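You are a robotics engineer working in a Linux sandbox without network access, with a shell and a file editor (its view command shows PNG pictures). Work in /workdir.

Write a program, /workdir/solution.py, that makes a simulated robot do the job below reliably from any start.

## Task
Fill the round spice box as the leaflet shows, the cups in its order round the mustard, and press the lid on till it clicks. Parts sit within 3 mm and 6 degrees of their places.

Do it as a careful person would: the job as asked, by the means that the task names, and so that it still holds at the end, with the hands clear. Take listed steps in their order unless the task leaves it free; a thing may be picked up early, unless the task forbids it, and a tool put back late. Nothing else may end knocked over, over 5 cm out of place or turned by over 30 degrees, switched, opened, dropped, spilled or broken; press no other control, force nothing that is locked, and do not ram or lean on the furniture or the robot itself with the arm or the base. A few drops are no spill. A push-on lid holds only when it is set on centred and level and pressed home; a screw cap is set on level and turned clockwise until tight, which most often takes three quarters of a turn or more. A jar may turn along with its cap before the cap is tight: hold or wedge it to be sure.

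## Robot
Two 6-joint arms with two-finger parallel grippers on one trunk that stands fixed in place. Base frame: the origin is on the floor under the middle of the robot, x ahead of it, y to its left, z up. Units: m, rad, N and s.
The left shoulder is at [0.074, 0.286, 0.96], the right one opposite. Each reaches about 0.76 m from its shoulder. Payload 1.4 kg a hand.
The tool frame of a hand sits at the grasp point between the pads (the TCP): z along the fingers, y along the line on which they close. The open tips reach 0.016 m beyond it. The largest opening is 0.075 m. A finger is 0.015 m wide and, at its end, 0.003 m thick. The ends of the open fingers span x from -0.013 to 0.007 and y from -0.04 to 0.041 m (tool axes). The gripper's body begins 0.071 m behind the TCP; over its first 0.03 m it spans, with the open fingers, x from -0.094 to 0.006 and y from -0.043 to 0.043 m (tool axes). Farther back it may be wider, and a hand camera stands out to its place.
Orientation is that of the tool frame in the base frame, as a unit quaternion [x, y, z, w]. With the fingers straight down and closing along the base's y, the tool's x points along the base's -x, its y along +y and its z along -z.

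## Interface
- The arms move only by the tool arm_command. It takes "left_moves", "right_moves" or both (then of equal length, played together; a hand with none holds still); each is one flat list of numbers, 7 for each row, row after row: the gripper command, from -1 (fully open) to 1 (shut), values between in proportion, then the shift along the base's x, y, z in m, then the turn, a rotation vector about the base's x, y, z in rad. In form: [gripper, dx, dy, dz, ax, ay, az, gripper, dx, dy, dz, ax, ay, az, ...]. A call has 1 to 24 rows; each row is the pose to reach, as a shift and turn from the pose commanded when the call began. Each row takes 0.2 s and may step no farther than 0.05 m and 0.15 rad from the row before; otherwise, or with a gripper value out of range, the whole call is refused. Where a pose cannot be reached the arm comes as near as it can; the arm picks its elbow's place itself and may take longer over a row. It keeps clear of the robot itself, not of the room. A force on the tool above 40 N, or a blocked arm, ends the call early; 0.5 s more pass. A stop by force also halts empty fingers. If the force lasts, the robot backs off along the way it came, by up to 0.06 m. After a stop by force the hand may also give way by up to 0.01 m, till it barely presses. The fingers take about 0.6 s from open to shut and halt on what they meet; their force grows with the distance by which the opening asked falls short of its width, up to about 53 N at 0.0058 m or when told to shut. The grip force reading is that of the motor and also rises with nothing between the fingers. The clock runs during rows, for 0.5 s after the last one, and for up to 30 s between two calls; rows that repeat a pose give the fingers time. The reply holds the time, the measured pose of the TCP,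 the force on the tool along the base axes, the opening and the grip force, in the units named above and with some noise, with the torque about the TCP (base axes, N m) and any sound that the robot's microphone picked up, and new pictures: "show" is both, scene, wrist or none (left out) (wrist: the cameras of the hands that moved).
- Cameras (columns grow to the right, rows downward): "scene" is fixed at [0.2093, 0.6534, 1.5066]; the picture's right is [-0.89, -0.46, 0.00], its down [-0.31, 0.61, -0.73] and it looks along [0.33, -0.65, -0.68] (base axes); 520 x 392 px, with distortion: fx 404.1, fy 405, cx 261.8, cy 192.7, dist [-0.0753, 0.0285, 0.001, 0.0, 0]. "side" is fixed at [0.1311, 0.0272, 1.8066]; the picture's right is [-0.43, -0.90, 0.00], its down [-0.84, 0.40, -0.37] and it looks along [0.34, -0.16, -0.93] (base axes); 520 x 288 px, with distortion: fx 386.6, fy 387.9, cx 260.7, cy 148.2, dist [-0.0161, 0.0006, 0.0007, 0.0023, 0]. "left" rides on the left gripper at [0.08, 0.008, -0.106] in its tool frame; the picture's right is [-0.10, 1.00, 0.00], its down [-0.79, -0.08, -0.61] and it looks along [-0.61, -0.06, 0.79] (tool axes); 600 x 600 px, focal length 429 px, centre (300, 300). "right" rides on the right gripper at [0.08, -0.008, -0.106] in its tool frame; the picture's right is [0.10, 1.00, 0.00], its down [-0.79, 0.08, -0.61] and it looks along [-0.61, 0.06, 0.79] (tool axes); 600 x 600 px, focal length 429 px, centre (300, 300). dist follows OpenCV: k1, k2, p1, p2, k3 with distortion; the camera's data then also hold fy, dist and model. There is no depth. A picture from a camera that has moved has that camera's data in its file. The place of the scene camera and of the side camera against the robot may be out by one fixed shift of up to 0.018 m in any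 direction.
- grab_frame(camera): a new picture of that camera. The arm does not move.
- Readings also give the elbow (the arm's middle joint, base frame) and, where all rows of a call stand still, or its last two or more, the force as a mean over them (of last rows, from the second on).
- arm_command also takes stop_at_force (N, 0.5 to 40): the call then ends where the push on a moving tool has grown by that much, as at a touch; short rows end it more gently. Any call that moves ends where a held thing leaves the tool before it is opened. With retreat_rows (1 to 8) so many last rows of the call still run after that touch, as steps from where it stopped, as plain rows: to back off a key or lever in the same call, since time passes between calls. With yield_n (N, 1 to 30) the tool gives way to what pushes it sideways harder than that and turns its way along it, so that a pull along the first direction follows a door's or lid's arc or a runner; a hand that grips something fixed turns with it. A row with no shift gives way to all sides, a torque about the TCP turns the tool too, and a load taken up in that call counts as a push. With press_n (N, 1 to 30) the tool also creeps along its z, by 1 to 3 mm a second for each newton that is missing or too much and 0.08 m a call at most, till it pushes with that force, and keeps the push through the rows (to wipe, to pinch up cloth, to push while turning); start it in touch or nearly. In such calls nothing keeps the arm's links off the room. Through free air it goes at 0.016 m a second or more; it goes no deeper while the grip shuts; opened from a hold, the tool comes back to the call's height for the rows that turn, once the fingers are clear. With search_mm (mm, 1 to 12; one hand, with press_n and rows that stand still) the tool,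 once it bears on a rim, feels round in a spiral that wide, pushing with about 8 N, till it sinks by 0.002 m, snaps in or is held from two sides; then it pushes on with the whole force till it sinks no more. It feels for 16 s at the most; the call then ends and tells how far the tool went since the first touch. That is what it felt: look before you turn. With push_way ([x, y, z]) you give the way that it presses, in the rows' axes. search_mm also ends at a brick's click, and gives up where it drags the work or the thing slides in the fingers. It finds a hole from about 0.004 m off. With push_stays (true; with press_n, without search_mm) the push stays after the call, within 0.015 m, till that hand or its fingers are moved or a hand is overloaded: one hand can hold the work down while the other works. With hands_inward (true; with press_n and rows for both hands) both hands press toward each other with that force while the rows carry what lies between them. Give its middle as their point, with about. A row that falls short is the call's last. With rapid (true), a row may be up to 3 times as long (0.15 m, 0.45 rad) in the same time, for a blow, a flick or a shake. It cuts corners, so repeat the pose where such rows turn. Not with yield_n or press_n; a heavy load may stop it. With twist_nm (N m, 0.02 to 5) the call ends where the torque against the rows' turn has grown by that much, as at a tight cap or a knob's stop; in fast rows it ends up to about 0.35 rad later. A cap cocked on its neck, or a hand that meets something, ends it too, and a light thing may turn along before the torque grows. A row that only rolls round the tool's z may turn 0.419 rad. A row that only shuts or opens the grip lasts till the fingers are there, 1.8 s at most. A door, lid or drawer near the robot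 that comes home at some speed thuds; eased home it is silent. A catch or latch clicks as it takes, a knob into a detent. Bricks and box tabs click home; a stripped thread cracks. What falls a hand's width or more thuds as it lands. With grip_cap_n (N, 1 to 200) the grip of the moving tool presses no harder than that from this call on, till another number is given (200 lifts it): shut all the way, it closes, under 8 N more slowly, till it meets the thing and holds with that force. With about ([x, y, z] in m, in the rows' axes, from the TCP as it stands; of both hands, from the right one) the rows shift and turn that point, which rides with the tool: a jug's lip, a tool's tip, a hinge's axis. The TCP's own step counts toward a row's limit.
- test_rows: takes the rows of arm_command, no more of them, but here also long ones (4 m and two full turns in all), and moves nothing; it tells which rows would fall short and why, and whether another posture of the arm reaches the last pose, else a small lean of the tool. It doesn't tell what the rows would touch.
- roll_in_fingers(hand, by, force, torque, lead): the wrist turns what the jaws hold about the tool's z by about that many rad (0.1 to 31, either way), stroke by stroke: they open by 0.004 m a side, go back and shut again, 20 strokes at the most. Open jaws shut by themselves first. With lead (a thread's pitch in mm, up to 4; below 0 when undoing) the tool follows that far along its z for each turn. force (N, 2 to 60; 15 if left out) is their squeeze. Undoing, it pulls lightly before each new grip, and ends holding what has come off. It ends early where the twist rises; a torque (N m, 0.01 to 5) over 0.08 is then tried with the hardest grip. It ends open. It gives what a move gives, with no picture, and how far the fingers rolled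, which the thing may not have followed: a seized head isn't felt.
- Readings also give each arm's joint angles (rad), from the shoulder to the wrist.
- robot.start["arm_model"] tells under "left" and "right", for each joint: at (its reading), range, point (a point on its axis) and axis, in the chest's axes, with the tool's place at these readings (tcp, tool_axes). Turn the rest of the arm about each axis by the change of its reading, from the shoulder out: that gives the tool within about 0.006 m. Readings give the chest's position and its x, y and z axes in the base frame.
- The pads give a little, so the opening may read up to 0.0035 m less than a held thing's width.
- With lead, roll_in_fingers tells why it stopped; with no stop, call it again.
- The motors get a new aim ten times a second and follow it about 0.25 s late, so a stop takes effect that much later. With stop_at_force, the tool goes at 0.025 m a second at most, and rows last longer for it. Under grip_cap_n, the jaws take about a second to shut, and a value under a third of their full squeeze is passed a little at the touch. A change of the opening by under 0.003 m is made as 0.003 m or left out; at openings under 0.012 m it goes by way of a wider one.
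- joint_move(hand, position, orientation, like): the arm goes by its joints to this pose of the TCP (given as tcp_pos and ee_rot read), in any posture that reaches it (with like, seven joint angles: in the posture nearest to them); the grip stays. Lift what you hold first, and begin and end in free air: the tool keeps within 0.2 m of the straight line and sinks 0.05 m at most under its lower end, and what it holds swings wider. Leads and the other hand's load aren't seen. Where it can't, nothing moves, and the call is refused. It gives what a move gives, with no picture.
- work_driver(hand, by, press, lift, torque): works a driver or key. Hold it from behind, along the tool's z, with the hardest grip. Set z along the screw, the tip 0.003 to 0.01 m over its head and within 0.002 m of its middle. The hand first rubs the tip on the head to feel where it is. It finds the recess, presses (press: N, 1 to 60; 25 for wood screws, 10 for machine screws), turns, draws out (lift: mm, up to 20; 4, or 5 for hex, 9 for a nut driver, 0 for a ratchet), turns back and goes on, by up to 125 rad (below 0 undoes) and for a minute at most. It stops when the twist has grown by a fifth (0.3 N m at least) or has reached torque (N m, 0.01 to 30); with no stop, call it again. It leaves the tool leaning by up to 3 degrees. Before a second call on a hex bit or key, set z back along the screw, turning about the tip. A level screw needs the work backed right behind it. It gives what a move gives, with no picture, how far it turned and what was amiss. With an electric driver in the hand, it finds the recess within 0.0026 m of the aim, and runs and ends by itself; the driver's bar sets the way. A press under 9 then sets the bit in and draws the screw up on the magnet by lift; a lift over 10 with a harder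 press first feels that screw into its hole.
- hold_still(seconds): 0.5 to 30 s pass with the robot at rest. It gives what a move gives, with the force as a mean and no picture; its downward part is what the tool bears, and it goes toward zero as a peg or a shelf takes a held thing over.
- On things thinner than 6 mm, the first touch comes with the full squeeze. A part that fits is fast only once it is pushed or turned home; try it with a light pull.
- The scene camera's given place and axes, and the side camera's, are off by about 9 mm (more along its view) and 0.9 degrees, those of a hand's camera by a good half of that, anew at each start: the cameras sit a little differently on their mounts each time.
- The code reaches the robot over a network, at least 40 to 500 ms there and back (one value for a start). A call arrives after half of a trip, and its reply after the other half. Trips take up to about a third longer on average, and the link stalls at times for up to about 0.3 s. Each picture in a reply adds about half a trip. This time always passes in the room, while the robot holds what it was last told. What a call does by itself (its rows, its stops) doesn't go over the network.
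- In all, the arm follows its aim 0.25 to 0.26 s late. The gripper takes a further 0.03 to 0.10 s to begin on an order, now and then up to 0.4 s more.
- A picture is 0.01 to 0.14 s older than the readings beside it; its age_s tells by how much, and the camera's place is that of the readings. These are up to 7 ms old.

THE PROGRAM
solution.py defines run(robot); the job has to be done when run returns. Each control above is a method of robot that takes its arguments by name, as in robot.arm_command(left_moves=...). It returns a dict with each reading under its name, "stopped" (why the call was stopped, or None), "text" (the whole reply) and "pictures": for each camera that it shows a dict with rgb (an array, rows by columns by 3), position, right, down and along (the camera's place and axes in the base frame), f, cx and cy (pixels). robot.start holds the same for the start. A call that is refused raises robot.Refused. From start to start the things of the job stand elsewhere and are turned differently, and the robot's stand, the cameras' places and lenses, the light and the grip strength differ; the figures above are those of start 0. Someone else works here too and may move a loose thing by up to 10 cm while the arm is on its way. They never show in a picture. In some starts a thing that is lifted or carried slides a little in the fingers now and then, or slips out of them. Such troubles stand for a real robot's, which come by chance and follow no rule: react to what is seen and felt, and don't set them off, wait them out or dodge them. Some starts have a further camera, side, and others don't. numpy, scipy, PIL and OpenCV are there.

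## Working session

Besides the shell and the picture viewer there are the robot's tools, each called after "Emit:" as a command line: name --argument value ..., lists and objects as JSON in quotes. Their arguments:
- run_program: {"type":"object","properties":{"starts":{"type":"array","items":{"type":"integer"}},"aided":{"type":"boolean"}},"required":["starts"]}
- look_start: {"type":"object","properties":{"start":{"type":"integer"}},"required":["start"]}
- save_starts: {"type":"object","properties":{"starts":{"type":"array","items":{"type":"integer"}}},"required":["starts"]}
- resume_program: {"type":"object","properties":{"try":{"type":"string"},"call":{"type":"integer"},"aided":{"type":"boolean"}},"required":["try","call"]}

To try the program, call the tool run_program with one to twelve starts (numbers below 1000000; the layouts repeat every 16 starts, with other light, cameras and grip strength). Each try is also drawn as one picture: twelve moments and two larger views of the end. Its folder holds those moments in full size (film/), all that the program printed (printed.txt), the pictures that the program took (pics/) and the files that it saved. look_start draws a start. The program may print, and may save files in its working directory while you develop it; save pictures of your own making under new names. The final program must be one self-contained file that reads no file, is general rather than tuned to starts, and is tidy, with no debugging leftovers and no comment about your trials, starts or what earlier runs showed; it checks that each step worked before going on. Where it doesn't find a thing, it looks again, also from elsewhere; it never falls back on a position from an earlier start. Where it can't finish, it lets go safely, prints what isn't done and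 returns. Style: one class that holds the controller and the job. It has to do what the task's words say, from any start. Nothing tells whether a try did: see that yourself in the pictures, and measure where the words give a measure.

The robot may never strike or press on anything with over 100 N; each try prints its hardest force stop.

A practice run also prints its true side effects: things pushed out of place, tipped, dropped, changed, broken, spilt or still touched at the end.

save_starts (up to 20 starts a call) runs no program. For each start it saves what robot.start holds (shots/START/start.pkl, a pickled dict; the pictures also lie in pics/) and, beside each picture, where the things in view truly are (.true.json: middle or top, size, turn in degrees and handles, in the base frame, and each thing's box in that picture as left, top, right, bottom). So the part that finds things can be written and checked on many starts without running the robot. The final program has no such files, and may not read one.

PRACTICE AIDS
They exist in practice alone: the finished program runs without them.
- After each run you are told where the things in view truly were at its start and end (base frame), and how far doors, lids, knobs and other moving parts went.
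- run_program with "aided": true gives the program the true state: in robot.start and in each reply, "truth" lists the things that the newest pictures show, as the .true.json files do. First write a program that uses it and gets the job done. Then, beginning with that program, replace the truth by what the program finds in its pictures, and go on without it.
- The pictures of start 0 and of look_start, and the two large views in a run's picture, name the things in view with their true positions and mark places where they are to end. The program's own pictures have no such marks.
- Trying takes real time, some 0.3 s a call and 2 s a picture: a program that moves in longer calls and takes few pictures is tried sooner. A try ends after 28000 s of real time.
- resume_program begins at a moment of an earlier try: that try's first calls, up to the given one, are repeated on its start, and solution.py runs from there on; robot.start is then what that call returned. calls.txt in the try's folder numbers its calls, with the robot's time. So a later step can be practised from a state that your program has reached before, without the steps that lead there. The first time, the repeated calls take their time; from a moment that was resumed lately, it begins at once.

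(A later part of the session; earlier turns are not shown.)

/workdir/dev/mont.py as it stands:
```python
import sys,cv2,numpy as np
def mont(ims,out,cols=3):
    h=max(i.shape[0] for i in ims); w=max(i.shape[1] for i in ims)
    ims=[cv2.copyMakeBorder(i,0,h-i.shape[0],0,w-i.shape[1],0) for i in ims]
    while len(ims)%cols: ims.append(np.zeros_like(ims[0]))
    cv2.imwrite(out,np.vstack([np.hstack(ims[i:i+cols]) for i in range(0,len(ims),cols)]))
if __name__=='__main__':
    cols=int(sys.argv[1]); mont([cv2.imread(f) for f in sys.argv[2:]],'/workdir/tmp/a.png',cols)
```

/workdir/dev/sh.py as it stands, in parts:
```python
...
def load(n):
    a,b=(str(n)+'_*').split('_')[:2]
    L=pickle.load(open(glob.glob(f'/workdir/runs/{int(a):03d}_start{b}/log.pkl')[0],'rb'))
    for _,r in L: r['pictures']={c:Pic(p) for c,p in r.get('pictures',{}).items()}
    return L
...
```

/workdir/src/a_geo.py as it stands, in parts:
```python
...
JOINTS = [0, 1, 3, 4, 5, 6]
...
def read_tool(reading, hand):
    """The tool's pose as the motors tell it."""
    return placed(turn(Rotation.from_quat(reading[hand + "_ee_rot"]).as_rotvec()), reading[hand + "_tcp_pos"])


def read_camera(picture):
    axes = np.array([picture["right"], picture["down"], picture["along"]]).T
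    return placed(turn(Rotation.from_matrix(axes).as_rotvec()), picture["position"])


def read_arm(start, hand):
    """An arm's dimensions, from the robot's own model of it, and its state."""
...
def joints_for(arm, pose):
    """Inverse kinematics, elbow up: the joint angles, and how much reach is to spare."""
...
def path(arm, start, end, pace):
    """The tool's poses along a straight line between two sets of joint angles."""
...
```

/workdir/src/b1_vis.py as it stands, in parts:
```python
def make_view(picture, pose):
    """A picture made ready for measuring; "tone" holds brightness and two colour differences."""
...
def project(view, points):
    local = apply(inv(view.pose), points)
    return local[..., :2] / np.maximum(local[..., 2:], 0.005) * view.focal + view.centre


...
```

```bash
cd /workdir && cat dev/rec.py dev/e7.py dev/sh.py dev/dv.py
```

```text
import pickle, time, traceback
class Recorder:
    def __init__(s, robot):
        s._r=robot; s.start=robot.start; s.Refused=robot.Refused; s.log=[]; s.tag=''; s.T={}; s.extra=None; s._rec('start',{},robot.start)
    def _rec(s,name,kw,r):
        d=dict(r); d['call']=(name,kw); d['extra']=s.extra
        d['pictures']={c:{**p,'rgb':cv2.imencode('.png',np.asarray(p['rgb']),[cv2.IMWRITE_PNG_COMPRESSION,1])[1].tobytes()} for c,p in r.get('pictures',{}).items()}
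        tag=s.tag or '/'.join(f.name for f in traceback.extract_stack()[-9:-3] if f.name not in('run','main','<module>','f'))
        s.log.append((tag,d))
        st=[t for t in r.get('truth',[]) if t['name']=='cinnamon stick']
        for t in r.get('truth',[]): s.T[t['name']]=t
        if len(st)==2: s.T['s0'],s.T['s1']=st
    def c(s,n): return np.array([t for k,t in s.T.items() if k.startswith(n)][0]['centre'])
    def __getattr__(s,name):
        def f(**kw):
            r=getattr(s._r,name)(**kw); s._rec(name,kw,r); return r
        return f
    def save(s): pickle.dump(s.log,open('log.pkl','wb'))


class J:
    def __init__(self, robot):
        self.robot=robot; self.reading=robot.start
        self.arms={h:read_arm(robot.start,h) for h in('left','right')}; self.arm=self.arms['right']; self.band=JOINT_LAG
    def joints(self):
        return joints_for(self.arm, read_tool(self.reading, self.arm.hand))[0]
    def motors(self):
        return np.array(self.reading[self.arm.hand + "_joint angles"])[JOINTS]
    def move(self, goal, pace=0.03, opening=None, rest=1, show="none", **options):
        arm = self.arm
        arm.opening = arm.opening if opening is None else opening
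        now, motors = self.joints(), self.motors()
        aim = joints_for(arm, pulled_in(arm, goal))[0] - arm.offsets
        lag = np.clip(arm.lag + 4 * (aim - now), -self.band, self.band)
        poses = path(arm, now + arm.lag, aim + lag, pace)
        poses += poses[-1:] * rest
        self.robot.extra=dict(aim=aim,now=now,lag0=arm.lag,lag=lag)
        for first in range(0, len(poses) - 1, 22):
            rows = [[1 - 2 * arm.opening / WIDE_OPEN, *difference(pose, poses[first])] for pose in poses[first + 1:first + 23]]
            self.reading = self.robot.arm_command(**{arm.hand + "_moves": np.ravel(rows).tolist()}, show=show if first + 23 >= len(poses) else "none", **options)
            if self.reading["stopped"] or 'out of reach' in self.reading['text']:
                print('!!',self.robot.tag,self.reading['stopped'],[l for l in self.reading['text'].split('\n') if 'reach' in l]); break
        arm.lag = np.clip(aim + lag - now - self.motors() + motors, -self.band, self.band)
    def at(self,point,heading,tilt,lean,dist):
        arm=self.arm
        T=hand_down(bearing(point-arm.points[0])+heading*DEG,tilt*DEG,lean*DEG)
        T=shift(point-apply(T@arm.mount,dist*unit(np.array([0,-0.35,1]))))@T
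        T[2,3]=max(T[2,3],0.835)
        self.move(T,0.04,show='wrist')
def run(robot):
    R=Recorder(robot); j=J(R)
    try:
        j.arm=j.arms['left']; R.tag='park'; j.move(placed(hand_down(0,0),j.arm.points[0]*(1,1,0)+(0.3,0,0.96)),0.04,show='wrist')
        j.arm=arm=j.arms['right']
        for sw in (-20,10,40):
            R.tag='sweep'; j.move(placed(hand_down(sw*DEG,0),arm.points[0]*(1,1,0)+0.40*toward(sw*DEG)+0.93*Z),0.04,show='wrist')
        c=np.mean([t['centre'] for k,t in R.T.items() if k.endswith('cup')],0)+0.018*Z
        R.tag='cal'
        for a in ((80,0,-10,.2),(45,15,10,.2),(0,-8,0,.2),(0,25,0,.22),(-45,15,-10,.2),(-80,0,10,.2),(0,0,20,.16),(0,0,-20,.16)): j.at(c,*a)
        R.tag='box'; j.at(R.c('round'),0,5,0,.25); j.at(R.c('round'),0,15,0,.18)
        R.tag='spoon'; j.at(R.c('little'),0,10,0,.22);  j.at(R.c('little'),80,5,-15,.16)
        j.arm=arm=j.arms['left']
        for sw in (15,-15):
            R.tag='sweep'; j.move(placed(hand_down(sw*DEG,0),arm.points[0]*(1,1,0)+0.40*toward(sw*DEG)+0.93*Z),0.04,show='wrist')
        R.tag='plate'; j.at(R.c('inner'),0,0,0,.24); j.at(R.c('inner'),20,12,0,.16)
        R.tag='lid'; j.at(R.c('spice box lid'),0,8,0,.24); j.at(R.c('spice box lid'),0,20,0,.16)
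        if STEPS:
            j.arm=arm=j.arms['right']; rng=np.random.default_rng(1)
            T=placed(hand_down(0.2,0.25),np.array([0.52,-0.2,0.85]))
            for k in (0,0.6,1.0):
                j.band=JOINT_LAG*k; arm.lag=np.clip(arm.lag,-j.band,j.band); E=[]
                for i in range(8):
                    G=shift(rng.normal(size=3)*0.008)@T; e=[]
                    for n in range(3):
                        R.tag='step %.1f %d'%(k,n); j.move(G,0.01); e.append(difference(G,read_tool(j.reading,'right'))[:3]*1000)
                    E.append(e)
                print(k,np.sqrt(np.mean(np.square(E),0)).round(2).tolist())
    finally: R.save()
import sys,pickle,glob,cv2,numpy as np
sys.path.insert(0,'/workdir/dev')
from mont import mont
class Pic(dict):
    def __getitem__(s,k):
        v=dict.__getitem__(s,k)
        return cv2.imdecode(np.frombuffer(v,np.uint8),1) if isinstance(v,bytes) else v
def load(n):
    a,b=(str(n)+'_*').split('_')[:2]
    L=pickle.load(open(glob.glob(f'/workdir/runs/{int(a):03d}_start{b}/log.pkl')[0],'rb'))
    for _,r in L: r['pictures']={c:Pic(p) for c,p in r.get('pictures',{}).items()}
    return L
if __name__=='__main__':
    L=load(sys.argv[1]); ims=[]
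    for i in sys.argv[3:]:
        for c,p in L[int(i)][1]['pictures'].items():
            im=p['rgb'][:440,:,::-1].copy(); cv2.putText(im,f'{i} {L[int(i)][0]}',(5,im.shape[0]-10),0,0.6,(0,255,255),1); ims.append(im)
    mont(ims,'/workdir/tmp/a.png',int(sys.argv[2]))
import sys; sys.path.insert(0,'/workdir/dev')
from sh import *
for f in sorted(glob.glob('/workdir/src/*.py')): exec(compile(open(f).read(),f,'exec'))
np.set_printoptions(precision=2,suppress=True,linewidth=170)
def draw(view,items,k=1,gamma=0.7):
    im=cv2.resize((255*(view.rgb[:,:,::-1]/255)**gamma).astype(np.uint8),None,fx=k,fy=k,interpolation=cv2.INTER_CUBIC)
    for shape,pose in items:
        _,px,_,_=trace(view,shape,pose)
        for u,s in zip(px,lookup(view.clear,px)):
            if s: cv2.circle(im,tuple(int(a) for a in ((u+0.5)*k-0.5)*16),16,(0,0,255),-1,cv2.LINE_AA,4)
    return im
def onz(view,u,z):
    d=view.pose[:3,:3]@np.r_[(np.array(u)-view.centre)/view.focal,1]; c=origin(view.pose); return c+d*(z-c[2])/d[2]
def raw(r,h): return make_view(r['pictures'][h],read_camera(r['pictures'][h]))
def tr(r,n): return [t for t in r['truth'] if t['name'].startswith(n)]
def refine(views,poses,mk,par,free,doubt,it=6):
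    """joint fit of shape parameters over several views"""
    par=np.array(par,float); poses=list(poses)
    for i in range(it):
        reach=4 if i<2 else 2; D=[]
        for v,p in zip(views,poses):
            _,px,n,c=trace(v,mk(par),p); g,w=nearest_edges(v,px,n,c,reach); D.append((px+n*g[:,None],n,w,apply(inv(p),origin(v.pose))))
        def f(x):
            q=par.copy(); q[free]+=x[:len(free)]; out=[x[:len(free)]*100]
            for j,(v,p,(u,n,w,eye)) in enumerate(zip(views,poses,D)):
                d=x[len(free)+6*j:][:6]; P=apply(nudged(p,d),mk(q)(eye)[:,:3]); out+=[w*((project(v,P)-u)*n).sum(1),d/np.array(doubt)]
            return np.concatenate(out)
        s=least_squares(f,np.zeros(len(free)+6*len(views)),loss='cauchy',f_scale=0.7,x_scale=1e-3); par[free]+=s.x[:len(free)]
        poses=[nudged(p,s.x[len(free)+6*j:][:6]) for j,p in enumerate(poses)]
    return par,poses
def P(r,h):
    T=shift(r[h+'_tcp_pos']); T[:3,:3]=Rotation.from_quat(r[h+'_ee_rot']).as_matrix(); return T
def mask(v,T,op):
    for side in (1,-1): v=without(v,apply(T,finger_corners(op,side,np.r_[FINGER_OUTLINE,FINGER_ROOT])),False)
    v.clear[440:]=0
    return v
SURV=['9_100']+['10_%d'%s for s in (101,102,103,105,107,109,110)]
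def finger_mount(rs,h,mount):
    V=[make_view(r['pictures'][h],mount) for r in rs]; fs=fingers_shape(0.075)
    sh=grid(0.02,0.001,np.arange(-0.018,0.0181,0.003))@mount[:3,:3].T
    g=shift(sh[sum(match(v,fs,np.eye(4),sh) for v in V[:3]).argmax()])
    F=np.array([origin(fit(v,fs,g,[.003]*3+[.0001]*3).pose) for v in V])
    return shift(-np.median(F,0))@mount,F
def cview(arm,r):
    h=arm.hand; T=true_tool(arm,joints_for(arm,read_tool(r,h))[0])
    v=mask(make_view(r['pictures'][h],T@arm.mount),T,r[h+'_opening']); v.tool=T; return v
def calib(L,h,idx):
    arm=read_arm(L[0][1],h); rs=[L[i][1] for i in idx]; arm.mount=finger_mount(rs,h,placed(arm.mount,np.array([.08,.008 if h=='left' else -.008,-.106])))[0]; S=[]; TR=[]
    for r in rs:
        v=cview(arm,r)
        for g in spot_cups(v,0.78):
            f=fit(v,cup_shape,g,[.01,.01,.01,.05,.05,.001])
            if f.support>0.5 and f.seen>0.8:
                n=spice_in(v,f.pose); S.append((n,joints_for(arm,read_tool(r,h))[0],origin(inv(v.pose)@f.pose))); TR.append(np.array(tr(r,n)[0]['centre'])+0.018*Z)
    z,e=solve_calibration(arm,S)
    Pts=np.array([apply(true_tool(arm,q)@arm.mount,p) for _,q,p in S])
    f=least_squares(lambda f:(apply(shift(f[:3])@turn(Z*f[3]),Pts)-TR).ravel(),np.zeros(4),loss='soft_l1',f_scale=5e-4).x
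    arm.stand=shift(f[:3])@turn(Z*f[3]); print(len(S),'res %.2f'%(e*1000),arm.offsets/DEG,arm.gains*1000)
    return arm
def arms(): return pickle.load(open('/workdir/tmp/arms.pkl','rb'))
def flines(corners,counts,contrast=0):
    c=np.array(corners,float); out=[]
    for a,b,n in zip(c[:-1],c[1:],counts):
        out.append(np.c_[a+(b-a)*((np.arange(n)+.5)/n)[:,None],np.tile(unit(b-a),(n,1)),np.full(n,contrast)])
    return np.vstack(out)
def rzmap(V,Ps,r0,r1,z0,z1,st,k=2):
    rr,zz=np.meshgrid(np.arange(r0,r1,st),np.arange(z1,z0,-st)); acc={j:np.zeros(rr.shape+(2,)) for j in range(3)}
    for v,P_ in zip(V,Ps):
        match(v,cup_shape,P_,np.zeros((1,3))); e=bearing(apply(inv(P_),origin(v.pose))); mag=np.hypot(*[norm(s,axis=-1) for s in v.slopes]); mag=mag/(mag+.04)
        for a in np.arange(-180,180,5):
            j=0 if abs(a)<60 else 1 if abs(a)<120 else 2
            px=project(v,apply(P_,rr[...,None]*toward(e+a*DEG)+zz[...,None]*Z)); w=lookup(v.clear,px); acc[j][...,0]+=w*sample(mag,px); acc[j][...,1]+=w
    acc[3]=sum(acc.values())
    ims=[cv2.resize(cv2.applyColorMap(np.clip(a[...,0]/(a[...,1]+1)*380,0,255).astype(np.uint8),cv2.COLORMAP_TURBO),None,fx=k,fy=k) for a in acc.values()]
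    for im in ims:
        for z in range(-60,60,5): cv2.putText(im,'_%d'%z,(0,int((z1-z/1000)/st*k)),0,.35,(255,255,255))
        for x in range(0,100,5): cv2.putText(im,'|%d'%x,(int((x/1000-r0)/st*k)-1,10),0,.35,(255,255,255))
    return ims
```

```bash
cd /workdir && cat dev/base.py dev/e5.py dev/e6.py; cat shots/0/*scene*.true.json 2>/dev/null | head -c 3000; ls shots/0 shots/0/pics
```

```text
import pickle, time
import numpy as np, cv2
from scipy.spatial.transform import Rotation as Rot
DOWN = Rot.from_quat([0,1,0,0])
def ori(yaw=0., pitch=0.):
    return Rot.from_euler('z',yaw,degrees=True)*Rot.from_euler('y',-pitch,degrees=True)*DOWN
class X:
    def __init__(s, robot):
        s.r=robot; s.last=robot.start; s.log=[]
        s.cp={h:np.array(robot.start[h+'_tcp_pos']) for h in('left','right')}
        s.cr={h:Rot.from_quat(robot.start[h+'_ee_rot']) for h in('left','right')}
        s.g={h:-1. for h in('left','right')}
        s.rec('start',robot.start)
    def rec(s,tag,r):
        s.last=r; s.log.append((tag,dict(r)))
    def save(s):
        pickle.dump(s.log,open('log.pkl','wb'))
    def truth(s,name,r=None):
        t=(r or s.r.start)['truth']
        if isinstance(t,dict): t=t['things']
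        return [a for a in t if a['name']==name]
    def move(s,h,p=None,R=None,g=None,step=0.03,hold=0,tag='',quiet=False,**kw):
        p=s.cp[h] if p is None else np.array(p,float); R=s.cr[h] if R is None else R
        if g is not None: s.g[h]=g
        while True:
            d=p-s.cp[h]; rv=(R*s.cr[h].inv()).as_rotvec()
            n=max(1,int(np.ceil(max(np.linalg.norm(d)/step,np.linalg.norm(rv)/0.13))))
            m=min(n,24-hold)
            rows=[[s.g[h],*(d*i/n),*(rv*i/n)] for i in range(1,m+1)]
            rows+= [rows[-1]]*hold
            k=dict(kw)
            if m<n: k.pop('show',None)
            r=s.r.arm_command(**{h+'_moves':[float(x) for row in rows for x in row]},**k)
            s.cp[h]=s.cp[h]+d*m/n; s.cr[h]=Rot.from_rotvec(rv*m/n)*s.cr[h]
            r=dict(r); r['cmd']=(h,s.cp[h].copy(),s.cr[h].as_quat())
            s.rec(tag,r)
            e=np.array(r[h+'_tcp_pos'])-s.cp[h]; er=(Rot.from_quat(r[h+'_ee_rot'])*s.cr[h].inv()).as_rotvec()
            if not quiet: print(len(s.log)-1,tag,h,'t',r['time'],'cmd',s.cp[h].round(4),'err',(e*1000).round(1),np.degrees(er).round(1),'F',r[h+'_contact_force'],'op',r[h+'_opening'],r[h+'_gripper_force'],r['stopped'])
            if m==n or r['stopped']: return r
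    def grab(s,cam,tag=''):
        r=s.r.grab_frame(camera=cam); s.log.append((tag,dict(r))); return r
G=np.array([-0.001,0,0.009])
class Y(X):
    def __init__(s,robot):
        X.__init__(s,robot); st=robot.start
        s.T={}; s.upd(st)
    def upd(s,r):
        st=[t for t in r['truth'] if t['name']=='cinnamon stick']
        for t in r['truth']: s.T[t['name']]=t
        if len(st)==2: s.T['s0'],s.T['s1']=st
        elif st and 's0' in s.T:
            s.T[min(('s0','s1'),key=lambda n:np.linalg.norm(s.c(n)-st[0]['centre']))]=st[0]
    def c(s,n): return np.array(s.T[n]['centre'])
    def go(s,h,p,R,n=0,look=None,**kw):
        p=np.array(p)-R.apply(G)
        r=s.move(h,p,R,quiet=True,**kw)
        for i in range(n):
            e=p-r[h+'_tcp_pos']
            if np.linalg.norm(e)<0.0008: break
            r=s.move(h,s.cp[h]+e,quiet=True)
        if 'out of reach' in r['text'] or r['stopped']: print('!!',p,r['stopped'],[l for l in r['text'].split('\n') if 'reach' in l])
        if look: s.look(h,look)
    def look(s,h,tag):
        r=s.move(h,quiet=True,show='wrist',tag=tag); s.upd(r)
    def rep(s,h,n,tag):
        t=s.T[n]; r=s.last; print(len(s.log)-1,tag,n,t['centre'],t['yaw'],t['tilt'],'G',(r[h+'_tcp_pos']+s.cr[h].apply(G)).round(4),'F',r[h+'_contact_force'],r[h+'_opening'],r[h+'_gripper_force'],r.get('sound',''))
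    def servo(s,h,n,goal,it=2,tag=''):
        for i in range(it):
            e=goal-s.c(n)
            if i and abs(e).max()<0.0007: break
            s.move(h,s.cp[h]+e,step=0.008,quiet=True,show='wrist',tag=tag+' '+n); s.upd(s.last)
        s.rep(h,n,tag)
def gr(w): return 1-2*w/0.075
def run(robot):
    x=Y(robot); h='right'
    try:
        x.move('left',[0.3,0.3,0.97],quiet=True)
        B='round spice box'; b=x.c(B); R=ori(25,20)
        x.go(h,[0.45,b[1]-0.03,0.88],ori(25,10),look='box')
        x.go(h,[b[0]-0.045,b[1],0.82],R,g=gr(0.01),look='box')
        x.go(h,[b[0]-0.045,b[1],0.772],R,step=0.015)
        x.go(h,[0.425-0.066,b[1],0.772],R,step=0.008)
        x.go(h,[0.425-0.05,b[1],0.772],R,step=0.008)
        x.go(h,[0.425-0.05,b[1],0.83],R)
        x.go(h,[0.45,b[1]+0.02,0.85],ori(30,0),g=-1,look='box'); x.rep(h,B,'dragged'); b=x.c(B)
        for n,a,psi,th in (('mustard',None,35,15),('urad dal',120,110,15),('chilli powder',60,50,15),('turmeric',0,-10,22),('chana dal',300,110,10),('fennel',240,50,20),('cumin',180,0,22)):
            n+=' cup'; c=x.c(n); R=ori(np.degrees(np.arctan2(c[1]+0.3,c[0]-0.06)),th)
            x.go(h,[c[0],c[1],0.825],R,g=-1,look='over '+n)
            x.go(h,[c[0],c[1],0.795],R,n=2,look='near '+n)
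            x.go(h,[c[0],c[1],0.774],R,n=3,step=0.01)
            x.move(h,g=1,hold=6,grip_cap_n=20,quiet=True); x.look(h,'grip '+n); x.rep(h,n,'grip')
            x.go(h,[c[0],c[1],0.83],R,step=0.012,look='lift '+n); x.rep(h,n,'lift')
            t=b[:2]+(0 if a is None else 0.051*np.array([np.cos(np.radians(a)),np.sin(np.radians(a))])); R=ori(psi,th)
            x.go(h,[*t,0.83],R,step=0.02,look='above '+n)
            print('goal',t.round(4))
            x.servo(h,n,np.r_[t,0.812],2,'high'); x.servo(h,n,np.r_[t,0.785],2,'mid'); x.servo(h,n,np.r_[t,0.763],3,'low')
            x.move(h,g=gr(0.053),hold=3,quiet=True); x.look(h,'open '+n); x.rep(h,n,'open')
            x.move(h,x.cp[h]+[0,0,0.05],step=0.01,quiet=True); x.look(h,'done '+n)
        x.go(h,[0.45,b[1]+0.02,0.85],ori(30,0),g=-1,look='box')
    finally: x.save()
def run(robot):
    x=Y(robot); h='left'
    def put(n,c): x.T[n]={'centre':c}
    put('inner plate',[0.436,0.258,0.755]); put('s0',[0.565,-0.255,0.751]); put('s1',[0.565,-0.345,0.751]); put('little spice spoon',[0.625,-0.355,0.754]); put('spice box lid',[0.595,0.383,0.773])
    B='round spice box'; b=x.c(B)
    try:
        x.go('right',[0.38,-0.3,0.92],ori(0,0))
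        n='inner plate'; c=x.c(n); R=ori(-25,12)
        x.go(h,[c[0]+0.0,c[1],0.87],ori(-25,0),g=-1,look='plate')
        x.go(h,[c[0],c[1],0.79],R,n=2,look='near '+n)
        x.go(h,[c[0],c[1],0.759],R,n=3,step=0.01)
        x.move(h,g=1,hold=8,grip_cap_n=35,quiet=True); x.look(h,'grip '+n); x.rep(h,n,'grip')
        x.go(h,[c[0],c[1],0.82],R,step=0.012,look='lift '+n); x.rep(h,n,'lift')
        x.go(h,[*b[:2],0.82],R,step=0.02,look='above '+n)
        for z in (0.81,0.801,0.796,0.793): x.servo(h,n,np.r_[b[:2],z],2,'down')
        x.move(h,g=gr(0.04),hold=3,quiet=True); x.look(h,'open '+n); x.rep(h,n,'open')
        x.move(h,x.cp[h]+[0,0,0.05],step=0.01,quiet=True); x.look(h,'done '+n)
        x.go(h,[0.38,0.3,0.92],ori(0,0))
        h='right'
        x.go(h,[0.42,0,0.86],ori(35,0),look='plate')
        for n,a,psi,lam,z in (('little spice spoon',180,90,15,0.756),('s0',60,-30,8,0.755),('s1',300,30,8,0.755)):
            c=x.c(n); R=Rot.from_euler('y',-lam,degrees=True)*ori(90,5); a+=x.T['inner plate']['yaw']+90; psi+=x.T['inner plate']['yaw']+90
            if lam==15: c=c+[0,0.006,0]
            x.go(h,[0.48,c[1],0.86],ori(0,5),look='far '+n)
            x.go(h,[c[0]-0.01,c[1],0.81],R,g=gr(0.036),n=1,look='over '+n)
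            x.go(h,[c[0],c[1],0.78],R,n=2,look='near '+n)
            x.go(h,[c[0],c[1],z],R,n=3,step=0.01)
            x.move(h,g=1,hold=6,grip_cap_n=15,quiet=True); x.look(h,'grip '+n); x.rep(h,n,'grip')
            x.go(h,[c[0]-0.01,c[1],0.815],R,step=0.012,look='lift '+n); x.rep(h,n,'lift')
            t=x.c('inner plate')[:2]+0.042*np.array([np.cos(np.radians(a)),np.sin(np.radians(a))]); R=ori(psi,5)
            if n=='s0': R=Rot.from_rotvec(np.radians(12)*np.array([np.cos(np.radians(psi)),np.sin(np.radians(psi)),0]))*R
            x.go(h,[*t,0.825],R,step=0.02,look='above '+n)
            print('goal',t.round(4))
            x.servo(h,n,np.r_[t,0.805],2,'high'); x.servo(h,n,np.r_[t,0.793],2,'low')
            x.move(h,g=gr(0.022),hold=3,quiet=True); x.look(h,'open '+n)
            x.move(h,x.cp[h]+[0,0,0.04],step=0.01,quiet=True); x.look(h,'done '+n); x.rep(h,n,'done')
        x.go(h,[0.42,0,0.86],ori(35,0),g=-1,look='plate')
        x.go('right',[0.38,-0.3,0.92],ori(0,0))
    finally: x.save()
shots/0:
pics
start.pkl

shots/0/pics:
000_left.json
000_left.png
000_left.true.json
000_right.json
000_right.png
000_right.true.json
000_scene.json
000_scene.png
000_scene.true.json
000_side.json
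000_side.png
000_side.true.json
```

View /workdir/start0/pics/000_scene.png

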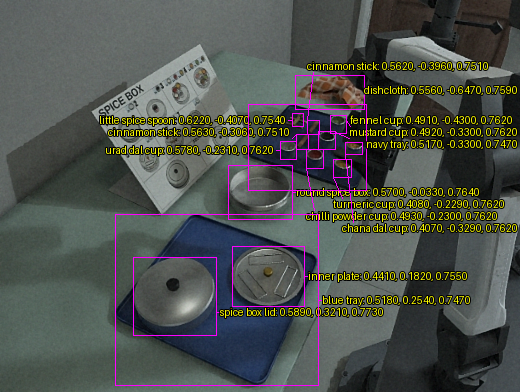

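```bash
cd /workdir && cat > tmp/lf.py <<'E'
import sys; sys.path.insert(0,'/workdir/dev')
from dv import *
import json
ims=[]
for s in range(16):
    st=pickle.load(open(f'shots/{s}/start.pkl','rb'))
    T=json.load(open(f'shots/{s}/pics/000_scene.true.json'))
    T=T if isinstance(T,list) else T['things']
    print(s,[(t['name'][:6],np.round(t['centre'][:2],3).tolist(),t.get('yaw')) for t in T if t['name'].startswith(('round','inner','spice box lid','leaf','little'))], [t['name'] for t in T if 'cup' not in t['name']] if s==0 else '')
E
python3 tmp/lf.py; ls tmp | head -100
```

```text
0 [('round ', [0.57, -0.033], -90.0), ('inner ', [0.441, 0.182], -88.0), ('little', [0.622, -0.407], -91.0), ('spice ', [0.589, 0.321], -88.0)] ['round spice box', 'inner plate', 'cinnamon stick', 'cinnamon stick', 'little spice spoon', 'spice box lid', 'blue tray', 'navy tray', 'dishcloth']
1 [('round ', [0.559, 0.05], -75.0), ('inner ', [0.437, 0.273], -86.0), ('little', [0.624, -0.328], -89.0), ('spice ', [0.582, 0.414], -86.0)] 
2 [('round ', [0.55, 0.004], -74.0), ('inner ', [0.436, 0.258], -93.0), ('little', [0.625, -0.355], -90.0), ('spice ', [0.595, 0.383], -93.0)] 
3 [('round ', [0.523, 0.056], -91.0), ('inner ', [0.421, 0.287], -92.0), ('little', [0.625, -0.305], -90.0), ('spice ', [0.579, 0.414], -92.0)] 
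4 [('round ', [0.537, -0.008], -78.0), ('inner ', [0.431, 0.205], -89.0), ('little', [0.625, -0.361], -88.0), ('spice ', [0.582, 0.34], -89.0)] 
5 [('round ', [0.562, -0.017], -90.0), ('inner ', [0.425, 0.275], -95.0), ('little', [0.625, -0.355], -90.0), ('spice ', [0.59, 0.392], -95.0)] 
6 [('round ', [0.547, -0.012], -77.0), ('inner ', [0.438, 0.225], -87.0), ('little', [0.626, -0.39], -89.0), ('spice ', [0.584, 0.366], -87.0)] 
7 [('round ', [0.564, -0.049], -68.0), ('inner ', [0.43, 0.204], -92.0), ('little', [0.625, -0.418], -87.0), ('spice ', [0.587, 0.331], -92.0)] 
8 [('round ', [0.548, -0.099], -86.0), ('inner ', [0.441, 0.109], -86.0), ('little', [0.625, -0.441], -90.0), ('spice ', [0.585, 0.252], -86.0)] 
9 [('round ', [0.53, -0.041], -91.0), ('inner ', [0.419, 0.174], -92.0), ('little', [0.622, -0.395], -92.0), ('spice ', [0.577, 0.301], -92.0)] 
10 [('round ', [0.539, -0.007], -101.0), ('inner ', [0.429, 0.243], -88.0), ('little', [0.62, -0.362], -90.0), ('spice ', [0.579, 0.379], -88.0)] 
11 [('round ', [0.53, 0.049], -77.0), ('inner ', [0.419, 0.278], -91.0), ('little', [0.625, -0.305], -90.0), ('spice ', [0.575, 0.407], -91.0)] 
12 [('round ', [0.542, 0.007], -59.0), ('inner ', [0.427, 0.249], -93.0), ('little', [0.626, -0.368], -87.0), ('spice ', [0.589, 0.371], -93.0)] 
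13 [('round ', [0.529, 0.054], -72.0), ('inner ', [0.443, 0.289], -89.0), ('little', [0.628, -0.312], -87.0), ('spice ', [0.594, 0.425], -89.0)] 
14 [('round ', [0.522, 0.093], -90.0), ('inner ', [0.422, 0.311], -92.0), ('little', [0.625, -0.255], -90.0), ('spice ', [0.581, 0.437], -92.0)] 
15 [('round ', [0.55, 0.007], -91.0), ('inner ', [0.429, 0.25], -95.0), ('little', [0.616, -0.349], -92.0), ('spice ', [0.593, 0.369], -95.0)] 
a.png
arms.pkl
b.png
c.py
c2.py
cal.pkl
cal5.pkl
cl.py
d.py
det.pkl
f.py
fing.png
g.py
j.py
k.py
l.py
leaf.png
lf.py
lid.py
lids.pkl
o0
o1
plates.pkl
scene0.png
scene1.png
side0.png
side1.png
t1.py
t10.py
t11.py
t12.py
t13.py
t14.py
t15.py
t16.py
t17.py
t18.py
t2.py
t3.py
t4.py
t5.py
t6.py
t7.py
t8.py
t9.py
tab.py
```

View /workdir/tmp/leaf.png

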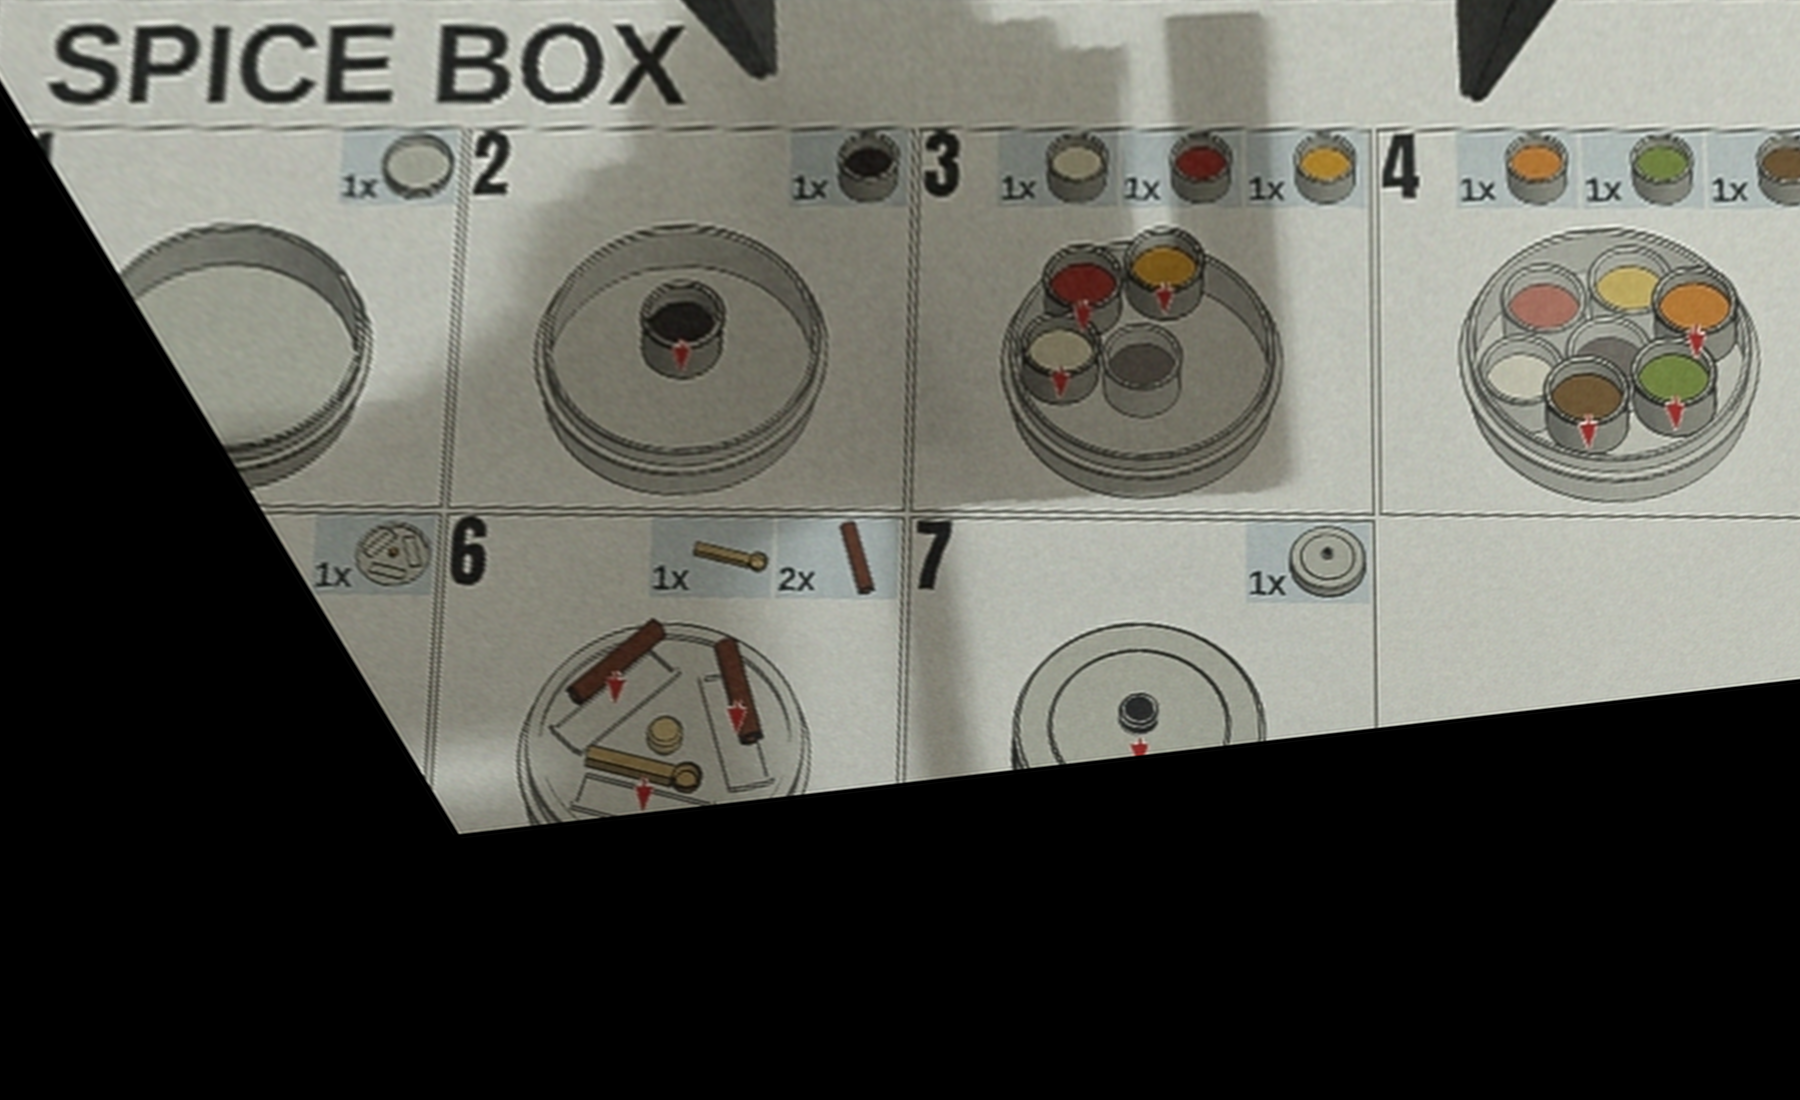

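```bash
cd /workdir && cat tmp/l.py | head -40; cat dev/mont.py
```

```text
import sys; sys.path.insert(0,'dev')
from sh import *
L=load(5)
print(L[26][0],L[30][1]['truth'][:2])
a=L[30][1]['pictures']['right']['rgb'][:,:,::-1]
b=load(3)[2][1]['pictures']['left']['rgb'][:,:,::-1]
c=load(3)[0][1]['pictures']['left']['rgb'][:,:,::-1]
mont([cv2.resize(a[:270],None,fx=3,fy=3,interpolation=cv2.INTER_CUBIC)],'tmp/a.png',1)
import sys,cv2,numpy as np
def mont(ims,out,cols=3):
    h=max(i.shape[0] for i in ims); w=max(i.shape[1] for i in ims)
    ims=[cv2.copyMakeBorder(i,0,h-i.shape[0],0,w-i.shape[1],0) for i in ims]
    while len(ims)%cols: ims.append(np.zeros_like(ims[0]))
    cv2.imwrite(out,np.vstack([np.hstack(ims[i:i+cols]) for i in range(0,len(ims),cols)]))
if __name__=='__main__':
    cols=int(sys.argv[1]); mont([cv2.imread(f) for f in sys.argv[2:]],'/workdir/tmp/a.png',cols)
```

```bash
cd /workdir && cat > tmp/lf.py <<'E'
import sys; sys.path.insert(0,'/workdir/dev')
from dv import *
import json
ims=[]
for s in range(16):
    st=pickle.load(open(f'shots/{s}/start.pkl','rb'))
    T=json.load(open(f'shots/{s}/pics/000_scene.true.json'))
    T=T if isinstance(T,list) else T['things']
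    b=np.array([t for t in T if t['name'].startswith('round')][0]['centre'])
    p=st['pictures']['scene']; v=make_view({**p,'f':p.get('f',p.get('fx'))},read_camera(p))
    u=project(v,np.array([0.78,b[1],0.83])).astype(int)
    im=cv2.copyMakeBorder(np.asarray(p['rgb'])[:,:,::-1],100,100,100,100,0)[u[1]+25:u[1]+175,u[0]+10:u[0]+190]
    im=(255*(im/im.max())**0.8).astype(np.uint8)
    hsv=cv2.cvtColor(im,cv2.COLOR_BGR2HSV); hsv[...,1]=np.clip(hsv[...,1]*2.0,0,255); im=cv2.cvtColor(hsv,cv2.COLOR_HSV2BGR)
    ims.append(cv2.resize(im,None,fx=2.6,fy=2.6,interpolation=cv2.INTER_CUBIC))
mont(ims,'tmp/a.png',4)
E
python3 tmp/lf.py
```

```text
(no output)
```

View /workdir/tmp/a.png

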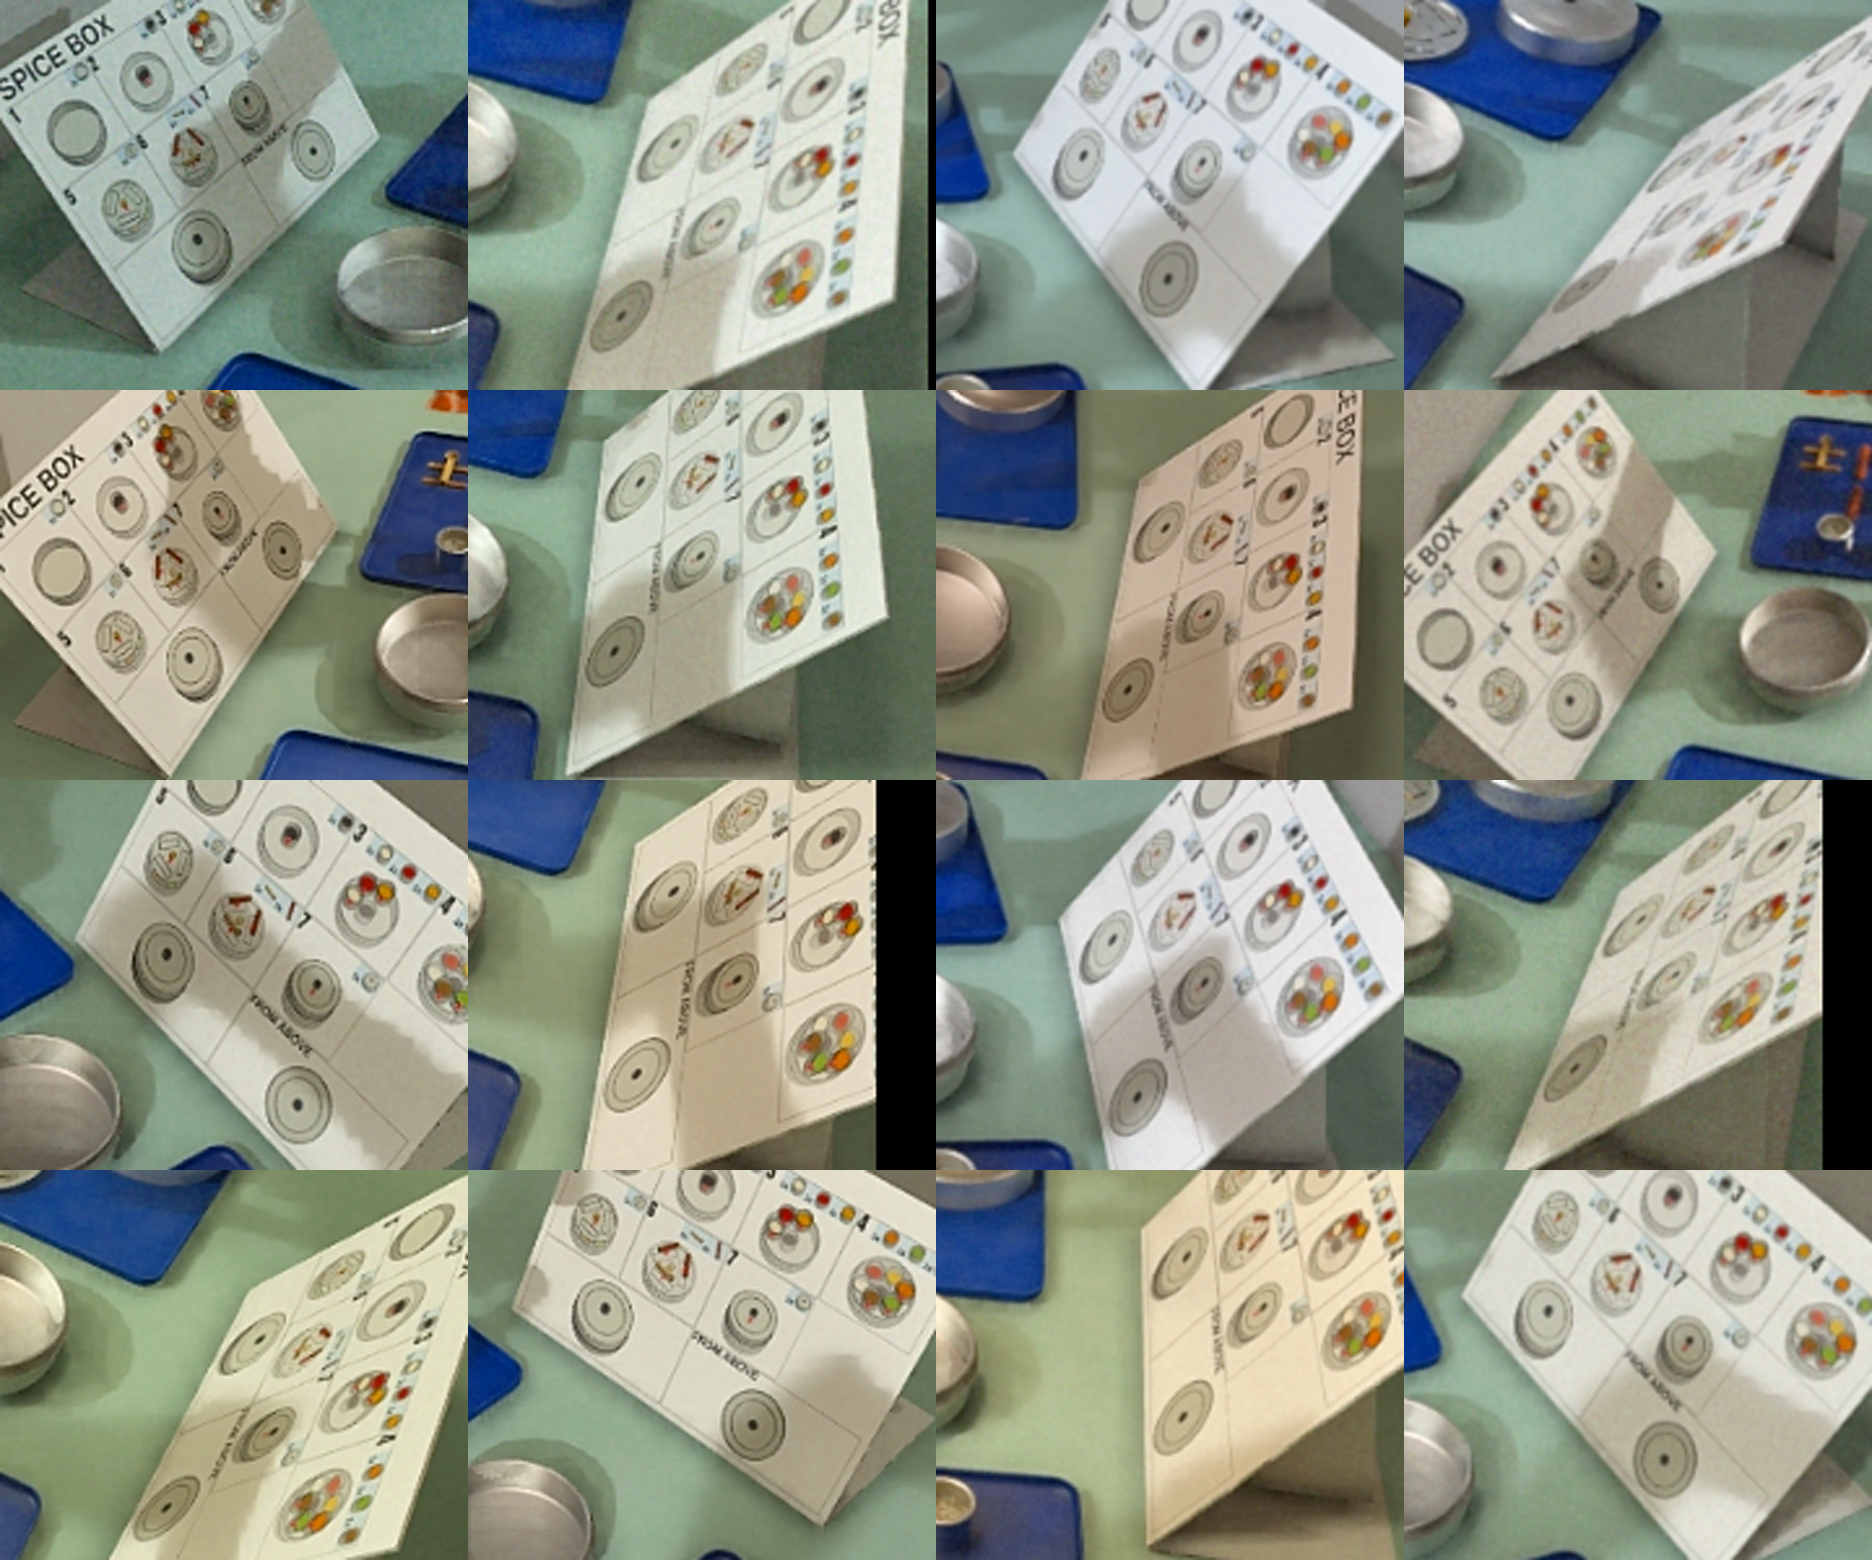

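```bash
cd /workdir && cat > tmp/t.py <<'E'
import sys; sys.path.insert(0,'/workdir/dev')
from dv import *
L=load('10_101')
r=L[5][1]
print({k:v for k,v in r.items() if k not in('pictures','truth','call','extra')})
print({k:v for k,v in r['pictures']['right'].items() if k!='rgb'})
print(r['truth'][0])
arm=read_arm(L[0][1],'right')
for t,r in L[2:14]:
    if 'right' in r['pictures']:
        a=joints_for(arm,read_tool(r,'right'))[0]; b=joints_for(arm,read_camera(r['pictures']['right'])@inv(arm.mount))[0]; m=np.array(r['right_joint angles'])[JOINTS]
        print((a-b)*1000,(a-m)*1000)
print(arm.limits,arm.points)
E
python3 tmp/t.py
```

```text
{'stopped': None, 'text': "time: 10.7\nleft_tcp_pos: [0.3553, 0.3013, 0.9629]\nleft_ee_rot: [-0.001, 1.0, 0.0, 0.003]\nleft_contact_force: [-0.5, -0.2, -0.1]\nleft_wrist_torque: [0.03, -0.02, 0.03]\nleft_opening: 0.075\nleft_gripper_force: 0.1\nleft_joint angles: [-0.003, 0.253, 0.0, 1.606, 1.278, 1.571, -0.002]\nleft_elbow: [0.146, 0.3, 1.2159]\nright_tcp_pos: [0.4547, -0.251, 0.8612]\nright_ee_rot: [-0.671, 0.735, -0.074, 0.054]\nright_contact_force: [1.7, 0.1, 0.4]\nright_wrist_torque: [0.02, 0.02, 0.0]\nright_opening: 0.075\nright_gripper_force: 0.0\nright_joint angles: [0.26, 0.464, 0.0, 1.751, 0.763, 1.649, -1.225]\nright_elbow: [0.1942, -0.2639, 1.1961]\nright joints allow a turn about the tool's z of: [3.491, -0.698]\nchest position: [0.0, 0.0001, 0.9601]\nchest axes: [[1.0, 0.0, 0.0], [0.0, 1.0, 0.0], [0.0, 0.0, 1.0]]", 'time': 10.7, 'left_tcp_pos': [0.3553, 0.3013, 0.9629], 'left_ee_rot': [-0.001, 1.0, 0.0, 0.003], 'left_contact_force': [-0.5, -0.2, -0.1], 'left_wrist_torque': [0.03, -0.02, 0.03], 'left_opening': 0.075, 'left_gripper_force': 0.1, 'left_joint angles': [-0.003, 0.253, 0.0, 1.606, 1.278, 1.571, -0.002], 'left_elbow':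 [0.146, 0.3, 1.2159], 'right_tcp_pos': [0.4547, -0.251, 0.8612], 'right_ee_rot': [-0.671, 0.735, -0.074, 0.054], 'right_contact_force': [1.7, 0.1, 0.4], 'right_wrist_torque': [0.02, 0.02, 0.0], 'right_opening': 0.075, 'right_gripper_force': 0.0, 'right_joint angles': [0.26, 0.464, 0.0, 1.751, 0.763, 1.649, -1.225], 'right_elbow': [0.1942, -0.2639, 1.1961], "right joints allow a turn about the tool's z of": [3.491, -0.698], 'chest position': [0.0, 0.0001, 0.9601], 'chest axes': [[1.0, 0.0, 0.0], [0.0, 1.0, 0.0], [0.0, 0.0, 1.0]]}
{'position': array([ 0.44, -0.33,  0.97]), 'right': array([-0.98, -0.01, -0.18]), 'down': array([-0.11,  0.81,  0.57]), 'along': array([ 0.14,  0.59, -0.8 ]), 'f': 428.8, 'cx': 300.0, 'cy': 300.0, 'age_s': 0.083}
{'name': 'round spice box', 'centre': [0.562, -0.017, 0.764], 'size': [0.167, 0.167, 0.048], 'yaw': -90.0, 'tilt': 0, 'foot_top_z': [0.74, 0.788]}
[ 0.22 -1.42  1.98 -1.87 -1.67 -0.92] [-1.73 -0.37  0.04 -0.99 -1.62 -0.89]
[-0.09 -0.78  1.08 -1.01 -1.77 -0.62] [-0.33 -0.03  2.34 -1.76 -0.34 -0.47]
[-0.31  1.91 -2.24  1.81 -0.27 -1.72] [ 0.42 -1.34  1.55 -1.66  1.09 -0.91]
[ 0.74  4.23 -5.06  1.62  3.19  0.37] [ 1.43 -0.14  1.14 -1.98  3.27 -0.01]
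[ 0.07  4.67 -5.79  2.64 -0.76  0.64] [ 0.36  1.55 -2.12  1.9  -0.5   0.8 ]
[-0.44  0.11 -0.84  0.97 -0.81 -2.32] [-0.45  0.09 -0.47  0.22 -0.06 -1.67]
[ 0.34  0.96 -1.41  0.68 -1.39 -1.  ] [-0.2  -1.06  1.28  0.9  -1.55 -0.2 ]
[ 0.97 -1.02  1.1  -0.89  0.96  0.88] [-0.39 -0.63  0.08 -0.76  0.99  0.94]
[ 2.45 -1.7   3.66 -4.41  0.92  2.19] [-0.52  1.41  0.39 -0.5   1.63  0.13]
[-0.05  1.26 -2.02  1.64 -2.49 -0.52] [-0.72  3.02 -4.17  2.27 -0.73 -0.63]
[-0.76  1.74 -3.54  2.13 -0.74 -0.93] [-0.97  3.1  -2.64  1.1   0.68 -0.93]
[-0.81  3.7  -6.01  2.65 -1.51 -1.05] [-1.19 -2.83  4.02 -2.43 -0.9   0.1 ]
[[-2.58  3.02]
 [-1.54  2.06]
 [ 0.03  3.05]
 [-1.54  1.54]
 [ 0.03  3.11]
 [-2.06  2.06]] [[ 0.06 -0.3   0.92]
 [ 0.08 -0.31  0.96]
 [ 0.09 -0.33  1.22]
 [ 0.28 -0.49  1.25]
 [ 0.31 -0.52  1.18]
 [ 0.28 -0.49  1.14]]
```

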